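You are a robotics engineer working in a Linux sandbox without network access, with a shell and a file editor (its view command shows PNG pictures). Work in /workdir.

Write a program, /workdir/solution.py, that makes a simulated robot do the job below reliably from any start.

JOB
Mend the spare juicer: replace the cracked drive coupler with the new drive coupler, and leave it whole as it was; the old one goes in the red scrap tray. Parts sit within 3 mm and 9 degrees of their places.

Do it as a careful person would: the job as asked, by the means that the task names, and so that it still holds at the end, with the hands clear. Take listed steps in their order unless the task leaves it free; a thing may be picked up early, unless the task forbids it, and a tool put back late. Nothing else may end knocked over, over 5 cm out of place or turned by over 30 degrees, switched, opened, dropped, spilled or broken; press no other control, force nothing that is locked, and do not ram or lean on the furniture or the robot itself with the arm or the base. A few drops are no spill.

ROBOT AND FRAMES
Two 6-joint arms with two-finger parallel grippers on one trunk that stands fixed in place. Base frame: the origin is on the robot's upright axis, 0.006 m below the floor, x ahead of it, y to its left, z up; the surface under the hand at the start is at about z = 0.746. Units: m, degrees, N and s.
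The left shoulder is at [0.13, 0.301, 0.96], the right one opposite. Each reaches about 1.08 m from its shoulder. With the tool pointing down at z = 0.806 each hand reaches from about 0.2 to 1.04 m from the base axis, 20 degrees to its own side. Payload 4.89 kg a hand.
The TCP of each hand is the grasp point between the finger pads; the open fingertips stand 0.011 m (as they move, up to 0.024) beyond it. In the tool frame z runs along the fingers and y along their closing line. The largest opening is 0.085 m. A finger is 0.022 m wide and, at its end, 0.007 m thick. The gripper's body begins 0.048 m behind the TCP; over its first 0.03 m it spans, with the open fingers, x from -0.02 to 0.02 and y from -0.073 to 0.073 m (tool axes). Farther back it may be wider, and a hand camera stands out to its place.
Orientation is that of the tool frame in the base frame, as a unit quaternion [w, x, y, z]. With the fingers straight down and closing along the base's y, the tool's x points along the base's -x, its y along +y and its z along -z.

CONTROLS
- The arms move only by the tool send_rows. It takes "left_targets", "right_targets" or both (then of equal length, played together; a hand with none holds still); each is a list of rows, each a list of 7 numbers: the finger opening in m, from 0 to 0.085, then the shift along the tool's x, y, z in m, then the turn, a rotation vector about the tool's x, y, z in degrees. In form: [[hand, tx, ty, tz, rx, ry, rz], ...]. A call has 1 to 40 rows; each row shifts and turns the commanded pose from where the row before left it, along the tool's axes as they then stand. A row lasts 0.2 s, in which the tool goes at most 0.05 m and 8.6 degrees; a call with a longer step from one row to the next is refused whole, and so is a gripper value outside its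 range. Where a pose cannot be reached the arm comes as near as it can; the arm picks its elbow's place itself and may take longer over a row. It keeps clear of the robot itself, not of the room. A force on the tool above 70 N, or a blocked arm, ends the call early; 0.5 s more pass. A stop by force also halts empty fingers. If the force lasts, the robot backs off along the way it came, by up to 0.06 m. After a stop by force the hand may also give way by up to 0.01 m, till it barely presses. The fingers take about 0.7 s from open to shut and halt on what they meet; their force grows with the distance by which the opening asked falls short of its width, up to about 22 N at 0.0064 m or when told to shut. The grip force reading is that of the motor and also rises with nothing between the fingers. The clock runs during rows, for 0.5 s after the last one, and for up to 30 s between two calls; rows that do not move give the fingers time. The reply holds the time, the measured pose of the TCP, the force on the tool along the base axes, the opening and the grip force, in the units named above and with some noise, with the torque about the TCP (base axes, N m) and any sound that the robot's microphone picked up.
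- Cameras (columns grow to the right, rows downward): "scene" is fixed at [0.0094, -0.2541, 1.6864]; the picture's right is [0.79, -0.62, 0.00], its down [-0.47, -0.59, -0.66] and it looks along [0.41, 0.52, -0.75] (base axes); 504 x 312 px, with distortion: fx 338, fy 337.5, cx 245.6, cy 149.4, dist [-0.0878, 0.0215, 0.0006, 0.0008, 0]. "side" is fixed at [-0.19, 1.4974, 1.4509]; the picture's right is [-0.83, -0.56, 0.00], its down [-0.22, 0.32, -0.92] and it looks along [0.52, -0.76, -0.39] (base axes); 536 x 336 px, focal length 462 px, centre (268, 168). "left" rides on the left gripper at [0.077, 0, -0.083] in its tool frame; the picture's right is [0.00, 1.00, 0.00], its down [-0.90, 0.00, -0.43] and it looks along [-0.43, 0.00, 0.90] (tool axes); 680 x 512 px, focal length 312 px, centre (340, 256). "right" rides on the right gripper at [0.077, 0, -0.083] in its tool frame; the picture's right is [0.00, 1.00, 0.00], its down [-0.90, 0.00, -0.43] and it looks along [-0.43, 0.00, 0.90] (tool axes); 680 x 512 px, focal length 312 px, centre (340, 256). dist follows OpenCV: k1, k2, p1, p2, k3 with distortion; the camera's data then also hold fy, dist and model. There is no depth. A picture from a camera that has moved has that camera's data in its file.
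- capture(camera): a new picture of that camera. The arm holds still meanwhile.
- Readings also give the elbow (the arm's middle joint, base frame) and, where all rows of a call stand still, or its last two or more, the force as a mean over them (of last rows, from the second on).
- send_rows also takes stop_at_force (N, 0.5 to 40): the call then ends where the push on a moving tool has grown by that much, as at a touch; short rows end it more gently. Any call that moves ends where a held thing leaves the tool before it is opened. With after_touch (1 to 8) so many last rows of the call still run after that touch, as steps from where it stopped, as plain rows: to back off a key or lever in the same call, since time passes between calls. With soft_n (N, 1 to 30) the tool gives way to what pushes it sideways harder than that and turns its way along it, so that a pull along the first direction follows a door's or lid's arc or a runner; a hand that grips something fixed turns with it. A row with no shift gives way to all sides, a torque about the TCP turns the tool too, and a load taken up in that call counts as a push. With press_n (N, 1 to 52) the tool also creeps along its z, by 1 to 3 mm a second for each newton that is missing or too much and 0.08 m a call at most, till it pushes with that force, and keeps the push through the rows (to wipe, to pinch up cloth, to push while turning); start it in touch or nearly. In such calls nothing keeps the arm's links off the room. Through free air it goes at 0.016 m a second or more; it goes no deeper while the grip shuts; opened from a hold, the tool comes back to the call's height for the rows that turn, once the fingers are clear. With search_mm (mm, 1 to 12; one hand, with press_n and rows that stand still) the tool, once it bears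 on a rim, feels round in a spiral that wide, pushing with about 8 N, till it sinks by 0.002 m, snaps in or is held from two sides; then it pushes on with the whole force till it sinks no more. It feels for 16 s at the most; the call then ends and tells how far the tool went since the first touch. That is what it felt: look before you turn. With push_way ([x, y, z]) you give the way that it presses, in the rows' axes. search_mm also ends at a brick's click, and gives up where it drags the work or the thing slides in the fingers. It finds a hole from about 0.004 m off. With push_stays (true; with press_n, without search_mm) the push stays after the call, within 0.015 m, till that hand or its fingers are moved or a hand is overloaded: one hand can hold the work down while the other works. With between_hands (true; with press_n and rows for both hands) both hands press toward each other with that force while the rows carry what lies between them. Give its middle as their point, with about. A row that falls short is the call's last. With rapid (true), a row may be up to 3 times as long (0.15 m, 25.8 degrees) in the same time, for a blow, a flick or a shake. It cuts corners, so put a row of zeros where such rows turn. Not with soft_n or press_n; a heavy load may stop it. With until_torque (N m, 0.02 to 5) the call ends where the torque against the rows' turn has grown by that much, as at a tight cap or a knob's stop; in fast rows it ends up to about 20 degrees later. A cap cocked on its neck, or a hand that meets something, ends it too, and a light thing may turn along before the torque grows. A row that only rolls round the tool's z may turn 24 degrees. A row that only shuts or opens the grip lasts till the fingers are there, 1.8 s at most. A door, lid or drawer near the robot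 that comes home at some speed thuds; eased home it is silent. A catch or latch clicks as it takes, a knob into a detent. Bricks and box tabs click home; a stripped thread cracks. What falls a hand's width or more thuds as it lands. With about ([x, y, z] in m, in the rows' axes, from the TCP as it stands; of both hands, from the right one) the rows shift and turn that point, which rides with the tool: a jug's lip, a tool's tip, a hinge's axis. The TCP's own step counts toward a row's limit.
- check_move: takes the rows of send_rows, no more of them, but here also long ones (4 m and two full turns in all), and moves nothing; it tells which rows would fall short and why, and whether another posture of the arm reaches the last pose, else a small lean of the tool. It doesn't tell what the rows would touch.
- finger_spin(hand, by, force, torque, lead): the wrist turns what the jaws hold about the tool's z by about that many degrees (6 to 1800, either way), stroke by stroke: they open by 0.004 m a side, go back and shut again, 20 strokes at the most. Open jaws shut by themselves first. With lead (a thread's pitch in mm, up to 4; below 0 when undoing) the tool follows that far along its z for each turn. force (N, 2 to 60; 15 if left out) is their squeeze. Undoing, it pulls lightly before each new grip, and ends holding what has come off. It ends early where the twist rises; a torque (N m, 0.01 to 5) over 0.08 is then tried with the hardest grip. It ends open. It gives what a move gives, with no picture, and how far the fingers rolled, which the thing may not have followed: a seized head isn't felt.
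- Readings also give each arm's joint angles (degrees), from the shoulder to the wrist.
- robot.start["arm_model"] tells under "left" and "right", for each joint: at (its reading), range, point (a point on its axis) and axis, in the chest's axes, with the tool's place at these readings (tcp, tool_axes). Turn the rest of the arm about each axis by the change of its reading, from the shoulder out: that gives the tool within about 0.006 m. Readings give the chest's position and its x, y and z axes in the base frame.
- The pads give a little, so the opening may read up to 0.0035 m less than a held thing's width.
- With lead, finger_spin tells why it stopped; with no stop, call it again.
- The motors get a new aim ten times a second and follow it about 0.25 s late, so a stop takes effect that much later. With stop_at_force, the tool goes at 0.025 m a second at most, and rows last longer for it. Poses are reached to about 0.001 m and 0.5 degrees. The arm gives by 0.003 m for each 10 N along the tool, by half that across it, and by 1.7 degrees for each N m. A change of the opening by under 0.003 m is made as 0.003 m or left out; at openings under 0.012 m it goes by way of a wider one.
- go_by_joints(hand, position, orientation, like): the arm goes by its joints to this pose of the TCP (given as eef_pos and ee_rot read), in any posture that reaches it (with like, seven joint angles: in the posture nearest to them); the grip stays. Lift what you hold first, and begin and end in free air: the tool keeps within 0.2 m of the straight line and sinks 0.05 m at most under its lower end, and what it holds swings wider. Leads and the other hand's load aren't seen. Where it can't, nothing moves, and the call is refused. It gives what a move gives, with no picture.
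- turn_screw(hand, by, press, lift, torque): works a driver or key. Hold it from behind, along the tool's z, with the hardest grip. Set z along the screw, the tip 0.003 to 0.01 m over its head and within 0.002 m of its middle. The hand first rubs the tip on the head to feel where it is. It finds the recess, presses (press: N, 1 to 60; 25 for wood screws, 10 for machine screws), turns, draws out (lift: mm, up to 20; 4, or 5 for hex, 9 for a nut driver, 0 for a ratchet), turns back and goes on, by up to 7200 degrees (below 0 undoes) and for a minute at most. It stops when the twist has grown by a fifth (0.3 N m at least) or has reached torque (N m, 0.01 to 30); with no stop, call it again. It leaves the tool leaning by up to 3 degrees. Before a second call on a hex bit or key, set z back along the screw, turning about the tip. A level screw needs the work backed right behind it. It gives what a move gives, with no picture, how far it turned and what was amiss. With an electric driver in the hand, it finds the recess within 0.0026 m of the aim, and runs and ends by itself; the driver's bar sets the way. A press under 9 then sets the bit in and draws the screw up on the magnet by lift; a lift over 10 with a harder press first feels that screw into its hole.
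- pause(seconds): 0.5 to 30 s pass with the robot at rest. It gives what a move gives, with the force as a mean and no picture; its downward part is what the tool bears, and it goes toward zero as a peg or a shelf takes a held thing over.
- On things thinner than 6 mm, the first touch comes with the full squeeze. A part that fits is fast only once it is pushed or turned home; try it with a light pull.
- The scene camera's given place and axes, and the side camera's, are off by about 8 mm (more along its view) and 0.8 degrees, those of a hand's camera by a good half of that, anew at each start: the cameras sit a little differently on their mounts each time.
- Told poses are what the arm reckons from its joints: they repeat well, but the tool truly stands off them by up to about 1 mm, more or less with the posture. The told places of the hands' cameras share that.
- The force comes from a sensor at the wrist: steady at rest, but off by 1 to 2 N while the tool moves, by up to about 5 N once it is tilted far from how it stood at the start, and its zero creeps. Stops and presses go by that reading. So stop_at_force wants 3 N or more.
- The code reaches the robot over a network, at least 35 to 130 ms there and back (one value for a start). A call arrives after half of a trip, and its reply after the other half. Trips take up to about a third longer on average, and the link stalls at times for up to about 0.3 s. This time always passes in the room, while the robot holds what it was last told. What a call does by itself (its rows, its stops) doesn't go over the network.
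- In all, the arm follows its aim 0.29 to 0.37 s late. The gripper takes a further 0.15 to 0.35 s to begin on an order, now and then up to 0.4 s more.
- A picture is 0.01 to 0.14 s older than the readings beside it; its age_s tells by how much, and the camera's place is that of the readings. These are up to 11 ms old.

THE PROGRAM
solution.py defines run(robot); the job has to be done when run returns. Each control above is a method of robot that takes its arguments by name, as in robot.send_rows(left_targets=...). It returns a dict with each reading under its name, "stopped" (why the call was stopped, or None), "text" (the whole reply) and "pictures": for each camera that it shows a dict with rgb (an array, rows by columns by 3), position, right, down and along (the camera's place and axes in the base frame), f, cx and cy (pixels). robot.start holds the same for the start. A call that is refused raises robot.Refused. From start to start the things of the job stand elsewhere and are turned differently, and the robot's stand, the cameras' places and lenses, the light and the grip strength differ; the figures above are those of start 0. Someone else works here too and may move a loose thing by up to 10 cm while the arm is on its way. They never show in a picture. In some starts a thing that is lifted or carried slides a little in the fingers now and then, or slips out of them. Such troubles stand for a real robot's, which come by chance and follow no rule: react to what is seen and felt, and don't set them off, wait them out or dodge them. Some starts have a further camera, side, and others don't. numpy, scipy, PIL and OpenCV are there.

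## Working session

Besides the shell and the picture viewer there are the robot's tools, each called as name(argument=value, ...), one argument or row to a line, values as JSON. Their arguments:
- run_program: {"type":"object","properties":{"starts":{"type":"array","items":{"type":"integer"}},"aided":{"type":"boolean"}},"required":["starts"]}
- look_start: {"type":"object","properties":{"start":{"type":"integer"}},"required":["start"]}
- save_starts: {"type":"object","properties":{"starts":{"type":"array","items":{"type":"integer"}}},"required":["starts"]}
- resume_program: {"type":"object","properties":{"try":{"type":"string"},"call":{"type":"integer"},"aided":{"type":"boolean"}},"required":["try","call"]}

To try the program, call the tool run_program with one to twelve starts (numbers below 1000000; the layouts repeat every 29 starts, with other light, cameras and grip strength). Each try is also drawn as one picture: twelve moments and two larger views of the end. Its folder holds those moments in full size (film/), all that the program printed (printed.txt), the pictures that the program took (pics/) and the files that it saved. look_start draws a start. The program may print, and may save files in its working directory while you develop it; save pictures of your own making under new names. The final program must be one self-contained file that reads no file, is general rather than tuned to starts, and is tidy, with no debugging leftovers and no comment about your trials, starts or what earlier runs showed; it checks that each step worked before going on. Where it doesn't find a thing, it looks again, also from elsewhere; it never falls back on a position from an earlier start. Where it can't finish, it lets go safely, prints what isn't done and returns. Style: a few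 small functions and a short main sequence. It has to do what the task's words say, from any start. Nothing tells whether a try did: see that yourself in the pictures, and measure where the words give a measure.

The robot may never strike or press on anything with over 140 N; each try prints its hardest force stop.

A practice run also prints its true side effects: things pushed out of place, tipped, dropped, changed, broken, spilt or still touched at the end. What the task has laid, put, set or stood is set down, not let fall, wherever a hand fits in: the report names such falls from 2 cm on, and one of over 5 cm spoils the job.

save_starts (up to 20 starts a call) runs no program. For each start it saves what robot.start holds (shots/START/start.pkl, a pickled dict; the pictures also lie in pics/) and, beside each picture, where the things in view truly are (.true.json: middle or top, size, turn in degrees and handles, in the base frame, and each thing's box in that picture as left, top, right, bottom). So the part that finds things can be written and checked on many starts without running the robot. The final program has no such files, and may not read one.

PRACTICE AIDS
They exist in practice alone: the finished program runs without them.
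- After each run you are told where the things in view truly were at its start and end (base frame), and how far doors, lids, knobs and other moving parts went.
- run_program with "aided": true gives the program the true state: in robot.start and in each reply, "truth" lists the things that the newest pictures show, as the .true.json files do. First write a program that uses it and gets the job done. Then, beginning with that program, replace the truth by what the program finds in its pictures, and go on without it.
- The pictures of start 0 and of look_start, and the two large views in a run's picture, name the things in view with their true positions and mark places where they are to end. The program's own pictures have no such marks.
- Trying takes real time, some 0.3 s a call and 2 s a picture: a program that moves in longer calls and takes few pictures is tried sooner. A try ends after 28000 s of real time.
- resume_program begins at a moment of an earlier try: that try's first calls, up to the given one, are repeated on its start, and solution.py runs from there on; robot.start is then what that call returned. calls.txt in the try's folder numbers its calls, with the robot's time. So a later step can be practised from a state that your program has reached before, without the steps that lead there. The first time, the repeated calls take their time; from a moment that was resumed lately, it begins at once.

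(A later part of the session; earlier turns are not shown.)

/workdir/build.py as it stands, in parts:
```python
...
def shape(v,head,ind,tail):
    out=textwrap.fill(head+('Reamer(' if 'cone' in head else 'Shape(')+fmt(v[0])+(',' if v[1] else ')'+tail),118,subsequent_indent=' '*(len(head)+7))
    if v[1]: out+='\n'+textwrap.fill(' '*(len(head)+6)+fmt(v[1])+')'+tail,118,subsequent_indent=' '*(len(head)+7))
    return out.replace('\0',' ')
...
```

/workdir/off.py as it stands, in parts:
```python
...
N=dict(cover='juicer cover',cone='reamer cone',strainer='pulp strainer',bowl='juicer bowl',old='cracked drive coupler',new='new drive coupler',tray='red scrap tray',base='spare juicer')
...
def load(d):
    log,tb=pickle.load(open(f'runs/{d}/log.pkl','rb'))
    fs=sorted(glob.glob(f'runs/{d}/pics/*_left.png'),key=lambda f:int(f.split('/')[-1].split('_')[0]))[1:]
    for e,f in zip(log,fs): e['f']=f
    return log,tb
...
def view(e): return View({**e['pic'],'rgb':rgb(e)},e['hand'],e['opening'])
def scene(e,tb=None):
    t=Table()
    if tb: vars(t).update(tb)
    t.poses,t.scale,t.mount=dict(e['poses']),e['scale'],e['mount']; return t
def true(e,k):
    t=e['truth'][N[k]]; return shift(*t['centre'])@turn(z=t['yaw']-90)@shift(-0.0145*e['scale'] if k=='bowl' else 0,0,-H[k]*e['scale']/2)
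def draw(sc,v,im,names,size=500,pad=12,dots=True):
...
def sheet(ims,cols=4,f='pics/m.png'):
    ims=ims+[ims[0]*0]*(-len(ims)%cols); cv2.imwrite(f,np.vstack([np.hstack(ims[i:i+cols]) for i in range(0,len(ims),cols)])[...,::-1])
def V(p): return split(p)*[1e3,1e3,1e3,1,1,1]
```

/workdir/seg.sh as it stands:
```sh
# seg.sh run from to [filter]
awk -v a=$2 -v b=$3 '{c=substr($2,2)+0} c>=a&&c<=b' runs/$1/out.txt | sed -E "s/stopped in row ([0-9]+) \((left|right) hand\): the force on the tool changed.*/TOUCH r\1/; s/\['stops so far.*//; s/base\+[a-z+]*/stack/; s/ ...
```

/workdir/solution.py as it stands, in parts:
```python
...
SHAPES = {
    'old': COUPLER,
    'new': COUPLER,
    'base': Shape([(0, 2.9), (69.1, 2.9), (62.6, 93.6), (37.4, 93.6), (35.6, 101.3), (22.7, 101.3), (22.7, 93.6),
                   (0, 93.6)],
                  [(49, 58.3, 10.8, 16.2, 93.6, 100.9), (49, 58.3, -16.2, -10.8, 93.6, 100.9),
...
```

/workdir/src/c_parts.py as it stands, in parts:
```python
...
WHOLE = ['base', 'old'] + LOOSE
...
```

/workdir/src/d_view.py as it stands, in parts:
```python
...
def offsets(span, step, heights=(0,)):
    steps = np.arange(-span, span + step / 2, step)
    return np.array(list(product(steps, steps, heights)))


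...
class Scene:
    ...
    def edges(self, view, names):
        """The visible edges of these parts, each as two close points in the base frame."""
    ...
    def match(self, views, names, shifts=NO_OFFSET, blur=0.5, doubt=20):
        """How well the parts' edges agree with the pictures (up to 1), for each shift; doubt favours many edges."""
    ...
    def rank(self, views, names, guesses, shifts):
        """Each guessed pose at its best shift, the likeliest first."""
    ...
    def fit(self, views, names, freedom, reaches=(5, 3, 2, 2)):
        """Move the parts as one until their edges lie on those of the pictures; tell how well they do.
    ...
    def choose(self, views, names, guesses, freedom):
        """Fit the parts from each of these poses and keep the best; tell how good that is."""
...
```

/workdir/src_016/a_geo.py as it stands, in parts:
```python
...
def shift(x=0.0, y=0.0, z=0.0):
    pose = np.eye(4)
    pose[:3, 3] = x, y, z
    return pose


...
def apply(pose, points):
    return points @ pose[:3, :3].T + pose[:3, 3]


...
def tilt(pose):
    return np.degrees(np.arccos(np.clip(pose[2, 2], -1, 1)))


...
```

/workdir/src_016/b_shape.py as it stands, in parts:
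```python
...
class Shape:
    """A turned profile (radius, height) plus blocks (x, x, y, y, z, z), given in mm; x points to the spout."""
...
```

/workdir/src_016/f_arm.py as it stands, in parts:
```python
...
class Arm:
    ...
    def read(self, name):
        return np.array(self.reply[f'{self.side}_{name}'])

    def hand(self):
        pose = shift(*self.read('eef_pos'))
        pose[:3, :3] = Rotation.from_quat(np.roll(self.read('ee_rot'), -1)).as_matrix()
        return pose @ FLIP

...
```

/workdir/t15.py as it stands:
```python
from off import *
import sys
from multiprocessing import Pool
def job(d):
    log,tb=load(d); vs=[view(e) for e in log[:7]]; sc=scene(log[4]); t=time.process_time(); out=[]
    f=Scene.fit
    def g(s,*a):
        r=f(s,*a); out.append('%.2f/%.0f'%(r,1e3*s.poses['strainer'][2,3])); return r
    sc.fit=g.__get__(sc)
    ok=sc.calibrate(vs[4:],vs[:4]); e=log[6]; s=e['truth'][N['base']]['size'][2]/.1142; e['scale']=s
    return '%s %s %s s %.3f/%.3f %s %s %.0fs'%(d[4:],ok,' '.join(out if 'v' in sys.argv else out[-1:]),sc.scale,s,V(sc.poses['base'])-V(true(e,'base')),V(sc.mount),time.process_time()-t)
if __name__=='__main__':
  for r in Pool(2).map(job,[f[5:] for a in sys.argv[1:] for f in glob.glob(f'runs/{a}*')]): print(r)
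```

View /workdir/pics/m.png

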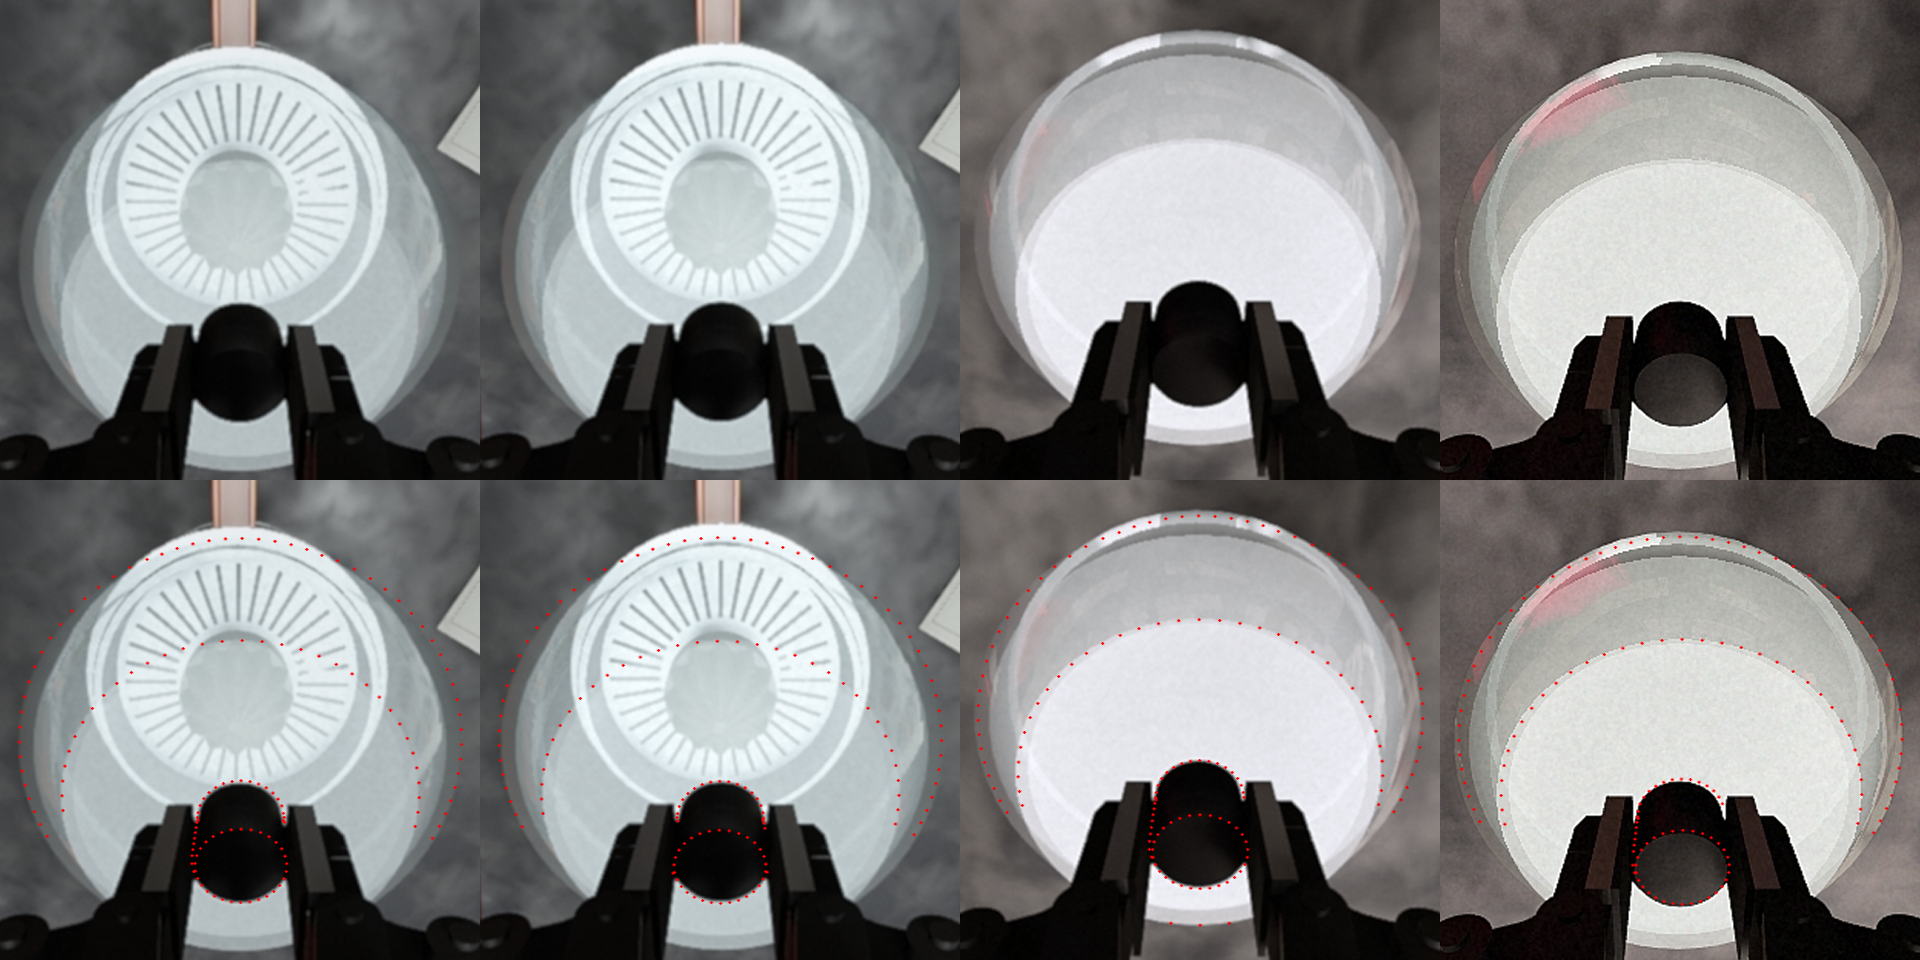

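```bash
cd /workdir && python3 - <<'E'
from off import *
log,tb=load('023_start1061')
for i in range(25,34): print(i,log[i]['truth'][N['base']]['centre'],V(log[i]['hand'])[:3])
E
./seg.sh 023_start1061 119 127 ' r ' | cut -c1-90
cat > t29.py <<'E'
from off import *
import re,sys
data=[]
for d in sorted(glob.glob('runs/016_*')+glob.glob('runs/014_*')+glob.glob('runs/023_*')):
    d=d[5:]; log,tb=load(d); txt=open(f'runs/{d}/out.txt').read(); n={}
    for m in re.finditer(r'fit p(\d+) cover (\S+)',txt):
        e=log[int(m[1])]; sc=scene(e,tb)
        if e['truth'][N['cover']]['tilt']>0: continue
        P=true(e,'cover'); on=norm((P-sc.poses['base'])[:2,3])<0.03
        kind=('H' if on else 'h') if e['held']=='cover' else 's' if on else 't'
        if kind in n: continue
        n[kind]=1; sc.poses['cover']=P; data.append((kind,sc,view(e),P))
print(len(data))
class Clear(Shape):
    def holds(self,p): return super().holds(p)&(p[...,2]>self.profile[4,1])
def setp(p):
    ri,zb,ro,ro2,z1,rt,zt,kr,kz,kr2,kh,zu,ru,ri2,z2=p
    SHAPES['cover']=Clear([(ri,zb),(ro,zb),(ro2,z1),(rt,zt),(kr,zt),(kr,kz),(kr2,kh),(0,kh),(0,zu),(ru,zu),(ri2,z2),(ri,zb),(ro,zb)])
def ev(p,fit=False):
    setp(p); R={}
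    for k,sc,v,P in data:
        if fit>1: sc.poses['cover']=P; sc.fit([v],['cover'],[0.0003,0.0003,0.0001,0,0,0],(2,2))
        R.setdefault(k,[]).append((sc.match([v],['cover'],blur=BL)[0],*(1e3*(inv(P)@sc.poses['cover'])[:3,3])))
    if fit: print(np.array(p),{k:np.mean(r,0) for k,r in R.items()},flush=True)
    return sum(np.mean(r,0)[0] for r in R.values())
p=np.array([62,0.2,66.6,66.6,27.6,47,50.5,11.4,68.3,10.5,70.5,47.5,45,62,26])
for it in range(4):
    BL=2 if it==0 else 0.5
    b=ev(p,1+(it>1))
    for i in range(len(p)):
        for sg in (1,-1):
            while True:
                q=p.copy(); q[i]+=sg*(0.6 if it==0 else 0.3)
                s=ev(q)
                if s>b+0.001: p,b=q,s
                else: break
ev(p,2)
ims=[]
for kk in 'hHts':
    k,sc,v,P=[x for x in data if x[0]==kk][3]; ims.append(draw(sc,v,np.uint8(np.clip(v.tone**2-20,0,255)),['cover'],480))
sheet(ims)
E
time python3 t29.py
```

```text
25 [0.824, 0.077, 0.797] [824.3  77.7 937.7]
26 [0.824, 0.077, 0.797] [822.6  77.7 937. ]
27 [0.824, 0.077, 0.797] [ 824.3   78.1 1032.3]
28 [0.824, 0.077, 0.797] [ 488.9  -62.  1000.5]
29 [0.824, 0.077, 0.797] [491.9 -62.3 867.3]
30 [0.824, 0.077, 0.797] [490.7 -63.2 848.8]
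31 [0.824, 0.077, 0.797] [ 491.7  -62.3 1000.1]
32 [0.816, 0.007, 0.797] [823.6  77.1 897.4]
33 [0.816, 0.007, 0.797] [ 823.8   76.8 1001.1]
c122 r 10 [808.2 67.1 862.3 31.9 -48.4 -146.5] F [-0.5 0.8 1.2] o 51.5 0.1 
c123 r 4 [808.2 67.2 877.5 31.8 -48.4 -146.5] F [-0.8 0.5 0.4] o 51.5 0.0 
c124 r 10 [709.1 2.2 951.9 31.8 -48.4 -146.5] F [-0.7 0.9 0.6] o 51.5 0.0 
c125 r 34 [358.9 -619. 1199.1 0.4 0. 146.2] F [0.8 0.4 -0.2] o 51.5 0.0 
111
[62.   0.2 66.6 66.6 27.6 47.  50.5 11.4 68.3 10.5 70.5 47.5 45.  62.  26. ] {'H': array([ 0.25,  0.  , -0.  ,  0.  ]), 't': array([ 0.3,  0. , -0. ,  0. ]), 'h': array([ 0.27,  0.  , -0.  ,  0.  ]), 's': array([ 0.36, -0.  ,  0.  ,  0.  ])}
[62.6  2.  66.6 61.8 27.6 47.  51.1 11.4 69.5 10.5 70.5 52.3 46.2 62.6 26. ] {'H': array([ 0.39,  0.  , -0.  ,  0.  ]), 't': array([ 0.47,  0.  , -0.  ,  0.  ]), 'h': array([ 0.4,  0. , -0. ,  0. ]), 's': array([ 0.55, -0.  ,  0.  ,  0.  ])}
[63.2  1.7 66.9 62.1 27.6 46.7 51.1 11.4 69.5 10.5 70.5 52.  46.2 62.6 26.6] {'H': array([ 0.44, -0.12,  0.08, -0.03]), 't': array([ 0.54,  0.04,  0.08, -0.04]), 'h': array([ 0.48,  0.01,  0.12, -0.02]), 's': array([0.6 , 0.03, 0.08, 0.02])}
[63.2  0.2 66.9 62.1 27.6 46.7 51.1 11.4 69.5 10.5 70.5 52.  46.5 62.6 26.6] {'H': array([ 0.46, -0.08,  0.08, -0.02]), 't': array([ 0.54,  0.04,  0.08, -0.07]), 'h': array([ 0.5 ,  0.02,  0.13, -0.02]), 's': array([0.59, 0.12, 0.09, 0.03])}
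[63.5  0.2 66.9 62.1 27.6 46.7 51.1 11.4 69.5 10.5 70.5 52.  46.5 62.6 26.6] {'H': array([ 0.46, -0.08,  0.08, -0.03]), 't': array([ 0.54,  0.02,  0.08, -0.07]), 'h': array([ 0.5 , -0.04,  0.13, -0.03]), 's': array([0.59, 0.12, 0.09, 0.03])}
real	2m15.721s
user	2m14.722s
sys	0m1.140s
```

View /workdir/pics/m.png

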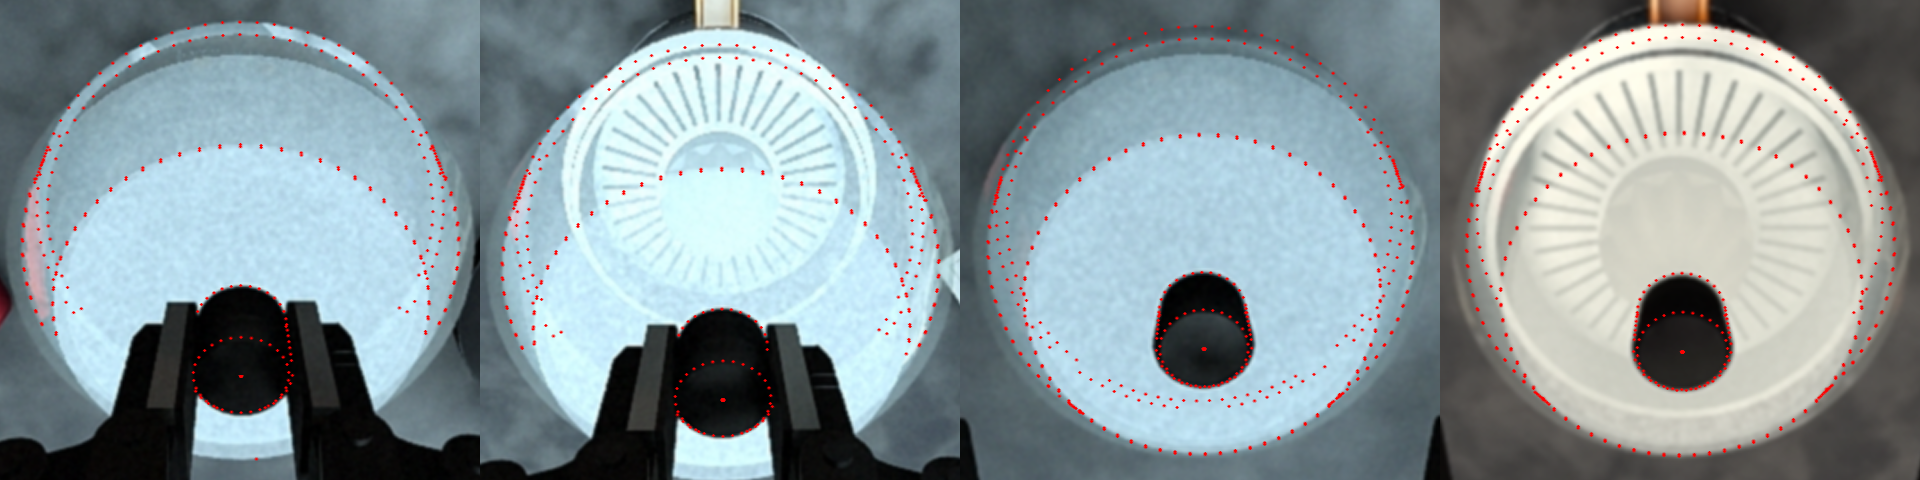

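```bash
cd /workdir && python3 - <<'E'
s=open('t29.py').read()
a=s.index('class Clear'); b=s.index('def ev(')
s=s[:a]+'''class Clear(Shape):
    def holds(self,p): return super().holds(p)&(p[...,2]>self.profile[-3,1])
def setp(p):
    ri,zb,ro,z1,rc,rt,zt,kr,kh=p
    SHAPES['cover']=Clear([(ri,z1),(ri,zb),(ro,zb),(ro,z1),(rc,z1),(rt,zt),(kr,zt),(kr,kh),(0,kh)])
'''+s[b:]
s=s.replace("[62,0.2,66.6,66.6,27.6,47,50.5,11.4,68.3,10.5,70.5,47.5,45,62,26]","[63.5,0.2,66.9,27.6,62.3,46.7,51.1,11.4,70]").replace("0.6 if it==0 else 0.3","0.4 if it==0 else 0.2")
open('t29.py','w').write(s)
E
time python3 t29.py
```

```text
111
[63.5  0.2 66.9 27.6 62.3 46.7 51.1 11.4 70. ] {'H': array([ 0.27,  0.  , -0.  ,  0.  ]), 't': array([ 0.33,  0.  , -0.  ,  0.  ]), 'h': array([ 0.31,  0.  , -0.  ,  0.  ]), 's': array([ 0.42, -0.  ,  0.  ,  0.  ])}
[63.1  0.2 66.5 27.2 62.3 46.7 51.1 11.  70. ] {'H': array([ 0.35,  0.  , -0.  ,  0.  ]), 't': array([ 0.43,  0.  , -0.  ,  0.  ]), 'h': array([ 0.4,  0. , -0. ,  0. ]), 's': array([ 0.52, -0.  ,  0.  ,  0.  ])}
[63.3  0.4 66.7 27.2 62.3 46.7 50.9 11.  70. ] {'H': array([ 0.39,  0.03,  0.08, -0.01]), 't': array([ 0.47, -0.17,  0.08, -0.02]), 'h': array([ 0.46,  0.09,  0.13, -0.  ]), 's': array([0.56, 0.06, 0.07, 0.08])}
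[63.3  0.4 66.7 27.4 62.1 46.7 50.9 11.2 70. ] {'H': array([ 0.38,  0.08,  0.08, -0.01]), 't': array([ 0.47, -0.04,  0.08, -0.01]), 'h': array([ 0.47,  0.11,  0.13, -0.01]), 's': array([0.56, 0.15, 0.1 , 0.08])}
[63.3  0.4 66.5 27.8 62.1 46.7 50.9 11.2 70. ] {'H': array([ 0.39,  0.17,  0.08, -0.02]), 't': array([ 0.48, -0.02,  0.08, -0.02]), 'h': array([ 0.47,  0.19,  0.13, -0.02]), 's': array([0.55, 0.18, 0.1 , 0.07])}
real	1m20.394s
user	1m19.425s
sys	0m1.089s
```

View /workdir/pics/m.png

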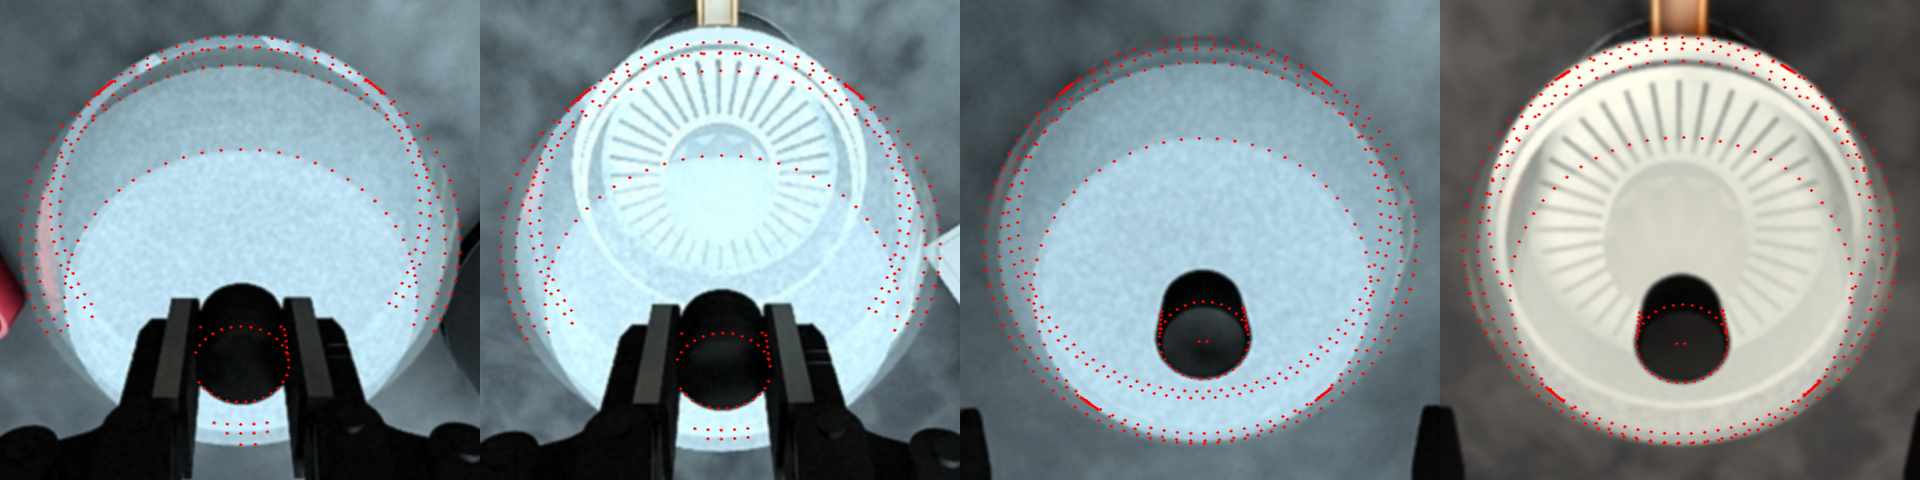

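```bash
cd /workdir && cat > t30.py <<'E'
from off import *
import re,sys
from multiprocessing import Pool
class Clear(Shape):
    def holds(self,p): return super().holds(p)&(p[...,2]>self.profile[-3,1])
OLD=SHAPES['cover']
ri,zb,ro,z1,rc,rt,zt,kr,kh=63.3,0.4,66.6,27.6,62.1,46.7,50.9,11.3,70
M={'old':OLD,'new':Clear([(0,z1),(ri,zb),(ro,zb),(ro,z1),(rc,z1),(rt,zt),(kr,zt),(kr,kh),(0,kh)]),
   'solid':Shape([(0,zb),(ro,zb),(ro,z1),(rc,z1),(rt,zt),(kr,zt),(kr,kh),(0,kh)]),
   'lean':Clear([(0,zb),(ro,zb),(ro,z1),(rc,z1),(rt,zt),(kr,zt),(kr,kh),(0,kh)])}
def job(d):
    rng=np.random.default_rng(0); out=[]; log,tb=load(d); txt=open(f'runs/{d}/out.txt').read()
    for i in sorted({int(m[1]) for m in re.finditer(r'fit p(\d+) cover (\S+)',txt)})[:12]:
        e=log[i]; sc=scene(e,tb); v=view(e); P=true(e,'cover'); names=['cover']; T=e['truth'][N['cover']]
        if norm((P-v.hand)[:3,3])>0.16: continue
        on=norm((P-sc.poses['base'])[:2,3])<0.03; kind=('H' if on else 'h') if e['held']=='cover' else 's' if on else 't'
        g=v.hand@shift(rng.uniform(-2,2),0,rng.uniform(0,4))@inv(v.hand)@P if kind in 'hH' else P@shift(*rng.normal(0,0.001,2))
        for k,m in M.items():
            SHAPES['cover']=m
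            if kind in 'hH':
                gs=[g]+sc.rank([v],names,[g],offsets(0.008, 0.001, np.arange(-0.01, 0.006, 0.001)))[:1]
                s=sc.choose([v],names,gs,[0.002,0.002,0.003,2,2,0])
            else: s=sc.choose([v],names,[g]+sc.rank([v],names,[g],offsets(0.02,0.002)),[0.005,0.005,0.001])
            pe=1e3*norm(apply(sc.poses['cover'],np.array([0,0,.0356*sc.scale]))-T['centre'])
            out.append((k,kind,s,pe,abs(tilt(sc.poses['cover'])-T['tilt'])))
    return out
if __name__=='__main__':
    R=sum(Pool(2).map(job,[d[5:] for d in sorted(glob.glob('runs/016_*')+glob.glob('runs/014_*')+glob.glob('runs/023_*'))]),[])
    for kind in 'hHts':
        for k in M:
            r=np.array([o[2:] for o in R if o[:2]==(k,kind)]); print(kind,k,len(r),'score %.2f %.2f'%(r[:,0].min(),r[:,0].mean()),'pos',np.percentile(r[:,1],[50,90,100]),'tilt',np.percentile(r[:,2],[50,90,100]))
E
time python3 t30.py
```

```text
h old 56 score 0.00 0.00 pos [1837.3  3744.36 3744.36] tilt [0. 1. 4.]
h new 56 score 0.00 0.00 pos [1837.3  3744.36 3744.36] tilt [0. 1. 4.]
h solid 56 score 0.00 0.00 pos [1837.3  3744.36 3744.36] tilt [0. 1. 4.]
h lean 56 score 0.00 0.00 pos [1837.3  3744.36 3744.36] tilt [0. 1. 4.]
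H old 54 score 0.00 0.00 pos [1210.25 1263.46 1951.12] tilt [0. 1. 2.]
H new 54 score 0.00 0.00 pos [1210.39 1263.46 1951.12] tilt [0. 1. 2.]
H solid 54 score 0.00 0.00 pos [1210.25 1263.46 1951.12] tilt [0. 1. 2.]
H lean 54 score 0.00 0.00 pos [1210.39 1263.46 1951.12] tilt [0. 1. 2.]
t old 55 score 0.57 0.66 pos [0.86 1.55 2.39] tilt [0. 0. 0.]
t new 55 score 0.49 0.56 pos [0.77 1.21 1.87] tilt [0. 0. 0.]
t solid 55 score 0.57 0.65 pos [0.77 1.21 1.86] tilt [0. 0. 0.]
t lean 55 score 0.49 0.56 pos [0.77 1.21 1.87] tilt [0. 0. 0.]
s old 23 score 0.48 0.55 pos [1.   2.32 3.21] tilt [0. 0. 0.]
s new 23 score 0.55 0.60 pos [1.32 2.11 2.43] tilt [0. 0. 0.]
s solid 23 score 0.55 0.60 pos [0.92 1.41 1.47] tilt [0. 0. 0.]
s lean 23 score 0.55 0.60 pos [1.32 2.11 2.43] tilt [0. 0. 0.]
real	0m29.747s
user	0m52.947s
sys	0m0.571s
```

```bash
cd /workdir && sed -i "s/shift(rng.uniform(-2,2),0,rng.uniform(0,4))/shift(rng.uniform(-2,2)\/1e3,0,rng.uniform(0,4)\/1e3)/; s/Clear(\[(0,z1),(ri,zb),/Clear([(0,z1),(ri,z1),(ri,zb),/" t30.py; time python3 t30.py
```

```text
h old 56 score 0.36 0.51 pos [0.91 1.38 5.81] tilt [0.95 1.63 2.41]
h new 56 score 0.40 0.47 pos [0.83 1.32 2.33] tilt [0.39 0.73 1.48]
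h solid 56 score 0.44 0.53 pos [0.76 1.22 2.34] tilt [0.39 0.7  1.04]
h lean 56 score 0.44 0.52 pos [0.72 1.24 2.33] tilt [0.43 0.74 1.04]
H old 54 score 0.28 0.44 pos [ 0.86  2.55 10.85] tilt [0.52 1.27 2.39]
H new 54 score 0.32 0.39 pos [0.84 1.26 2.34] tilt [0.29 0.7  1.01]
H solid 54 score 0.33 0.44 pos [0.78 1.21 2.3 ] tilt [0.28 0.89 1.69]
H lean 54 score 0.36 0.43 pos [0.77 1.17 2.26] tilt [0.26 0.59 1.  ]
t old 55 score 0.57 0.66 pos [0.86 1.55 2.39] tilt [0. 0. 0.]
t new 55 score 0.43 0.48 pos [0.79 1.43 1.94] tilt [0. 0. 0.]
t solid 55 score 0.57 0.65 pos [0.77 1.21 1.86] tilt [0. 0. 0.]
t lean 55 score 0.49 0.56 pos [0.77 1.21 1.87] tilt [0. 0. 0.]
s old 23 score 0.48 0.55 pos [1.   2.32 3.21] tilt [0. 0. 0.]
s new 23 score 0.49 0.55 pos [1.23 1.59 1.88] tilt [0. 0. 0.]
s solid 23 score 0.55 0.60 pos [0.92 1.41 1.47] tilt [0. 0. 0.]
s lean 23 score 0.55 0.60 pos [1.32 2.11 2.43] tilt [0. 0. 0.]
real	1m31.721s
user	2m28.584s
sys	0m12.923s
```

```bash
cd /workdir && ./seg.sh 023_start1020 80 88 ' [lr] ' | cut -c1-130; ./seg.sh 023_start1046 80 88 ' [lr] ' | cut -c1-130; echo; ./seg.sh 023_start1046 111 121 | cut -c1-150; echo;  ./seg.sh 023_start1052 104 119 | cut -c1-130
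```

```text
c80 r 15 [703.2 169.4 864.6 41.1 -44.6 -137.3] F [1.1 0.1 39.8] o 59.2 0.2 
c81 l 27 [717.3 181.7 889.8 0. -0.2 -82.9] F [-0.4 1.2 0.6] o 36.0 0.0 
c82 l 1 [717.1 182. 889.7 -0.1 -0.1 -82.9] F [-1.4 1. 0.9] o 16.4 23.1 
c83 l 8 [717.2 182.1 936. 0. -0.2 -82.9] F [-0.3 1.3 -0.7] o 16.4 23.0 
c84 l 3 [717.1 182.3 934.9 0. -0.2 -82.9] F [-0.1 0.4 0.1] o 16.4 23.0 stopped in row 3 (right hand): the held thing left the tool
c85 l 8 [717.4 181.7 935.8 0. -0.2 -82.9] F [0.5 1. -0.4] o 16.4 22.7 
c86 l 8 [716.8 182.1 992.1 0. -0.2 -82.9] F [-0.5 1.2 -0.8] o 16.4 23.2 
c87 r 10 [704.1 169.9 864.9 39.4 -42.8 -137.4] F [0.5 -1.2 2.2] o 57.7 0.1 
c88 r 4 [703.9 169.8 879.6 39.3 -42.9 -137.5] F [0.4 -1. -0.9] o 57.7 0.0 
c80 r 15 [578.9 146.6 863.3 44.8 -40.9 -132.5] F [-2.8 -1.6 40.3] o 56.2 8.1 
c81 l 28 [592.5 161.5 892.1 0.3 -0. -90.4] F [1.4 -1.5 0.2] o 36.4 0.1 TOUCH r28
c82 l 1 [592.5 160.3 891.7 0.2 -0. -90.4] F [-0.2 -2.9 0.4] o 15.8 25.8 
c83 l 8 [593.6 161. 933.2 0.2 -0.1 -90.4] F [-0.1 -0.8 -0.1] o 15.8 25.8 
c84 l 4 [593.2 160.5 983.5 0.2 -0.1 -90.3] F [0.4 -0.5 -0.3] o 15.8 25.7 stopped in row 4 (right hand): the held thing left the to
c85 l 8 [593.2 161. 983.1 0.2 -0.1 -90.4] F [0.4 -0.6 -0.4] o 15.8 26.1 
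c86 l 7 [592.9 160.6 1043.7 0.2 -0.1 -90.4] F [0.1 -0.6 -0.6] o 15.8 25.8 
c87 r 10 [580.5 147.8 863.6 42.8 -39.6 -132.7] F [-0.9 -0.2 1.9] o 56.9 0.9 
c88 r 4 [580.5 147.6 877.7 42.7 -39.4 -132.8] F [-0.9 0.4 -0.9] o 56.5 0.1 

c111 l 8 [471.1 312.4 827.2 -0.3 -0.7 -175.9] F [0.4 -0.4 -0.3] o 15.8 25.8 
c112 fit p32 new 0.54 [470.9 312.4 774.5 -0.1 0.6 -175.9] ERR new [0.2 0.4 -0.5] yaw 0.1 tilt 0.6/0
c112 hold [0.8 -0.3 -52.7 -0.3 -1.3 -0. ]
c112 > seat new
c113 l 12 [592.1 160.7 926.2 -0.5 -1.1 -180. ] F [0.1 -0.6 0.5] o 15.8 25.8 
c114 fit p33 new 0.55 [592.4 160.6 873.3 -0.2 0.5 180. ] ERR new [0.6 -0.2 -0.7] yaw -0.0 tilt 0.5/0
c114 hold [0.8 -0.4 -52.9 -0.2 -1.6 -0. ]
c115 l 3 [592.1 160.8 925.2 -0.2 -1.5 179.4] F [0.2 -0.5 0.4] o 15.8 26.2 
c116 l 13 [591.3 160.7 904.8 -0.2 -1.6 179.5] F [0.9 -0.6 -2.5] o 15.8 26.0 TOUCH r7
c116 felt left [-0.1 -0. 21.5]
c117 l 40 [592.5 160.7 882.3 -0.2 -1.9 179.4] F [-0.7 -0.8 1.8] o 15.8 26.0 stopped in row 8 (left hand): the force on the tool passed its limit at 70
c118 l 10 [592.5 160.7 882.3 -0.4 -1.9 179.4] F [0.3 -0.6 0.9] o 15.8 25.7 
c118 felt press [-7.0]
c119 l 1 [592.9 160.8 881.5 -0.2 -1.9 179.4] F [0.2 -0.4 0.5] o 36.0 0.0 
c120 l 7 [590.7 161.6 931.7 -0.4 -1.9 179.4] F [0.2 -0.7 0. ] o 36.0 0.1 
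c120 > confirm ('new',)
c121 l 5 [592.5 160.7 946.5 0.1 -0.1 179.5] F [0.2 -0.7 0.3] o 85.3 0.1 

c104 fit p30 base 0.62 [396.9 190.7 743.9 -0. 0. 176.6] ERR base [-0.1 -0.3 0.3] yaw -0.4 tilt 0.0/0
c104 rec True ERR base [-0.1 -0.3 0.3] yaw -0.4 tilt 0.0/0
c104 > locate ('new',)
c105 l 11 [443.9 318. 889.8 -0.2 -0.5 136.3] F [-0.5 0.1 0.1] o 85.1 0.2 
c106 fit p31 new 0.77 [442.8 317.6 743. -0.3 0.3 136.3] ERR new [0. -0.2 -0.6] yaw 0.3 tilt 0.5/0
c106 rec True ERR new [0. -0.2 -0.6] yaw 0.3 tilt 0.5/0
c106 > pick ('new',)
c107 l 17 [443. 318.3 843.3 -0.2 0.4 -133.9] F [-0.1 -0.4 -0.1] o 35.9 0.1 
c108 l 15 [442.5 318. 793.7 -0.3 0.4 -133.5] F [-0.2 -0.4 -0.1] o 35.9 0.1 
c108 felt left [-0.6 0.1 0.1]
c109 l 1 [442.4 318. 793.8 -0.3 0.4 -133.5] F [0.1 -0.3 -0.1] o 0.0 64.4 
c109 > recover None
c110 l 8 [442.4 318. 793.8 -0.3 0.4 -133.5] F [0.2 -0.5 -0.2] o 0.0 63.6 
c111 l 1 [442.4 318. 793.8 -0.3 0.4 -133.5] F [0. -0.4 -0.2] o 20.0 0.0 
c112 l 7 [442.3 318. 854.3 -0.3 0.4 -133.5] F [0.1 0. -0.8] o 20.0 0.1 
c113 r 5 [360.5 -620.2 1200.6 0.3 -0.2 146.5] F [-0.5 0.2 -0.2] o 53.3 0.1 
c113 > locate ('new',)
c114 l 17 [443.6 317.9 889. 0.2 0.2 136.2] F [-0.4 -0.2 0.6] o 85.1 0.1 
c115 fit p32 new 0.09 [461.1 318.6 742.9 -0.3 0.3 153.4] ERR new [-40.7 -9.2 -0.6] yaw 11.4 tilt 0.5/0
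c115 rec False ERR new [-59. -10.2 -0.6] yaw -5.7 tilt 0.5/0
c115 > search ('new',)
c116 l 8 [442.4 317.8 1004.1 -0. -0.2 164.9] F [0.1 -0.3 -0.8] o 85.1 0.1 
c117 fit p33 new 0.73 [501.7 328.3 743.5 0. -0.2 -123.7] ERR new [-0.4 0.3 0. ] yaw 4.3 tilt 0.2/0
c118 l 14 [501.4 328.2 849.9 -0.2 0.3 -123.5] F [0. -0.2 0.3] o 85.1 0.1 
c119 fit p34 new 0.79 [501.9 328. 743.8 0. -0.2 -128.5] ERR new [-0.2 -0. 0.3] yaw -0.5 tilt 0.2/0
c119 rec True ERR new [-0.2 -0. 0.3] yaw -0.5 tilt 0.2/0
c119 > pick ('new',)
```

```bash
cd /workdir && python3 - <<'E'
s=open('dims.py').read()
a=s.index("     cover=(")
s=s[:a]+"     cover=([(0,0.4),(66.6,0.4),(66.6,27.6),(62.1,27.6),(46.7,50.9),(11.3,50.9),(11.3,70),(0,70)],[]))\n"
open('dims.py','w').write(s)
s=open('t15.py').read()
s=s.replace("V(sc.mount),time","np.array([sc.match([v],WHOLE)[0] for v in vs]),time")
open('t15.py','w').write(s)
E
cat > t31.py <<'E'
from off import *
import re
R={}
for d in sorted(glob.glob('runs/016_*')+glob.glob('runs/023_*')):
    d=d[5:]; log,tb=load(d); txt=open(f'runs/{d}/out.txt').read()
    for m in re.finditer(r'> seat (\w+)\n(?:.*\n)*?.*fit p(\d+)',txt):
        e=log[int(m[2])]; sc=scene(e,tb); v=view(e); sc.poses[m[1]]=v.hand@e['in_hand']
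        s=sc.match([v],e['stack'],np.array([[0,0,0],[0.01,0,0],[0,0.01,0],[0.03,0.02,0],[-0.05,0,0]]))
        R.setdefault(m[1],[]).append((s[0],s[1:].max(),sc.edges(v,e['stack']).shape[1]))
for k,r in R.items(): print(k,np.min(r,0),np.max(r,0))
E
python3 t31.py; time python3 t15.py 023 016
```

```text
new [  0.61   0.06 241.  ] [  0.72   0.16 279.  ]
bowl [  0.13   0.01 300.  ] [  0.21   0.07 340.  ]
strainer [  0.32   0.11 252.  ] [  0.51   0.28 293.  ]
cone [  0.6    0.04 293.  ] [  0.69   0.31 414.  ]
cover [  0.37   0.04 492.  ] [  0.54   0.15 604.  ]
start1052 True 0.63/879 s 1.022/1.025 [ 0.33 -0.28  0.6   0.    0.    0.34] [0.66 0.66 0.   0.   0.62 0.55 0.57] 28s
start1065 True 0.52/876 s 1.049/1.051 [ 0.27 -0.32  1.31  0.    0.    0.45] [0.52 0.56 0.56 0.56 0.52 0.44 0.44] 31s
start1020 True 0.58/879 s 1.095/1.095 [-0.17 -0.49  1.07  0.    0.   -0.43] [0.57 0.59 0.6  0.61 0.59 0.52 0.49] 31s
start1051 True 0.55/888 s 1.080/1.077 [-0.19  0.35  0.58  0.    0.    0.19] [0.5  0.51 0.58 0.53 0.56 0.52 0.57] 29s
start1034 True 0.54/893 s 1.100/1.095 [-0.1   0.28 -0.07  0.    0.   -0.25] [0.56 0.54 0.59 0.   0.54 0.5  0.49] 31s
start1046 True 0.55/878 s 1.072/1.077 [ 0.35 -0.16  1.4   0.    0.   -0.27] [0.56 0.56 0.58 0.6  0.55 0.49 0.49] 30s
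start1043 True 0.58/891 s 1.070/1.068 [ 0.39 -0.55 -0.14  0.    0.    0.04] [0.49 0.53 0.6  0.63 0.52 0.53 0.59] 28s
start18 True 0.53/869 s 1.041/1.033 [ 0.47 -0.36  0.98  0.    0.    0.2 ] [0.64 0.53 0.54 0.57 0.4  0.5  0.49] 30s
start1061 True 0.55/871 s 0.990/0.989 [-0.56  0.12 -0.    0.    0.    0.44] [0.   0.48 0.57 0.58 0.52 0.52 0.56] 30s
start3 True 0.54/879 s 1.053/1.051 [-0.36 -0.44  0.06  0.    0.   -0.43] [0.57 0.54 0.53 0.56 0.54 0.51 0.49] 29s
start13 True 0.54/885 s 1.090/1.086 [ 0.2  -0.5   0.25  0.    0.   -0.19] [0.57 0.55 0.61 0.   0.5  0.5  0.51] 30s
start14 True 0.60/875 s 1.079/1.077 [ 0.09 -0.4   0.69  0.    0.   -0.32] [0.67 0.6  0.63 0.6  0.55 0.54 0.54] 30s
start12 True 0.57/882 s 1.028/1.025 [-0.07 -0.25  0.93  0.    0.    0.22] [0.55 0.59 0.58 0.59 0.58 0.52 0.54] 30s
start15 True 0.56/872 s 1.038/1.033 [ 1.18  0.48 -0.21  0.    0.    0.4 ] [0.57 0.55 0.56 0.   0.56 0.53 0.52] 29s
start5 True 0.55/880 s 1.097/1.095 [ 0.01 -0.36  1.33  0.    0.   -0.5 ] [0.5  0.52 0.54 0.61 0.55 0.5  0.53] 29s
start11 True 0.53/877 s 1.076/1.077 [-0.53 -0.47  0.25  0.    0.    0.35] [0.54 0.48 0.54 0.53 0.53 0.5  0.5 ] 29s
start17 True 0.56/872 s 0.989/0.989 [-0.21 -0.09  0.83  0.    0.    0.42] [0.08 0.52 0.58 0.6  0.5  0.53 0.55] 30s
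real	4m32.523s
user	8m18.750s
sys	0m14.640s
```

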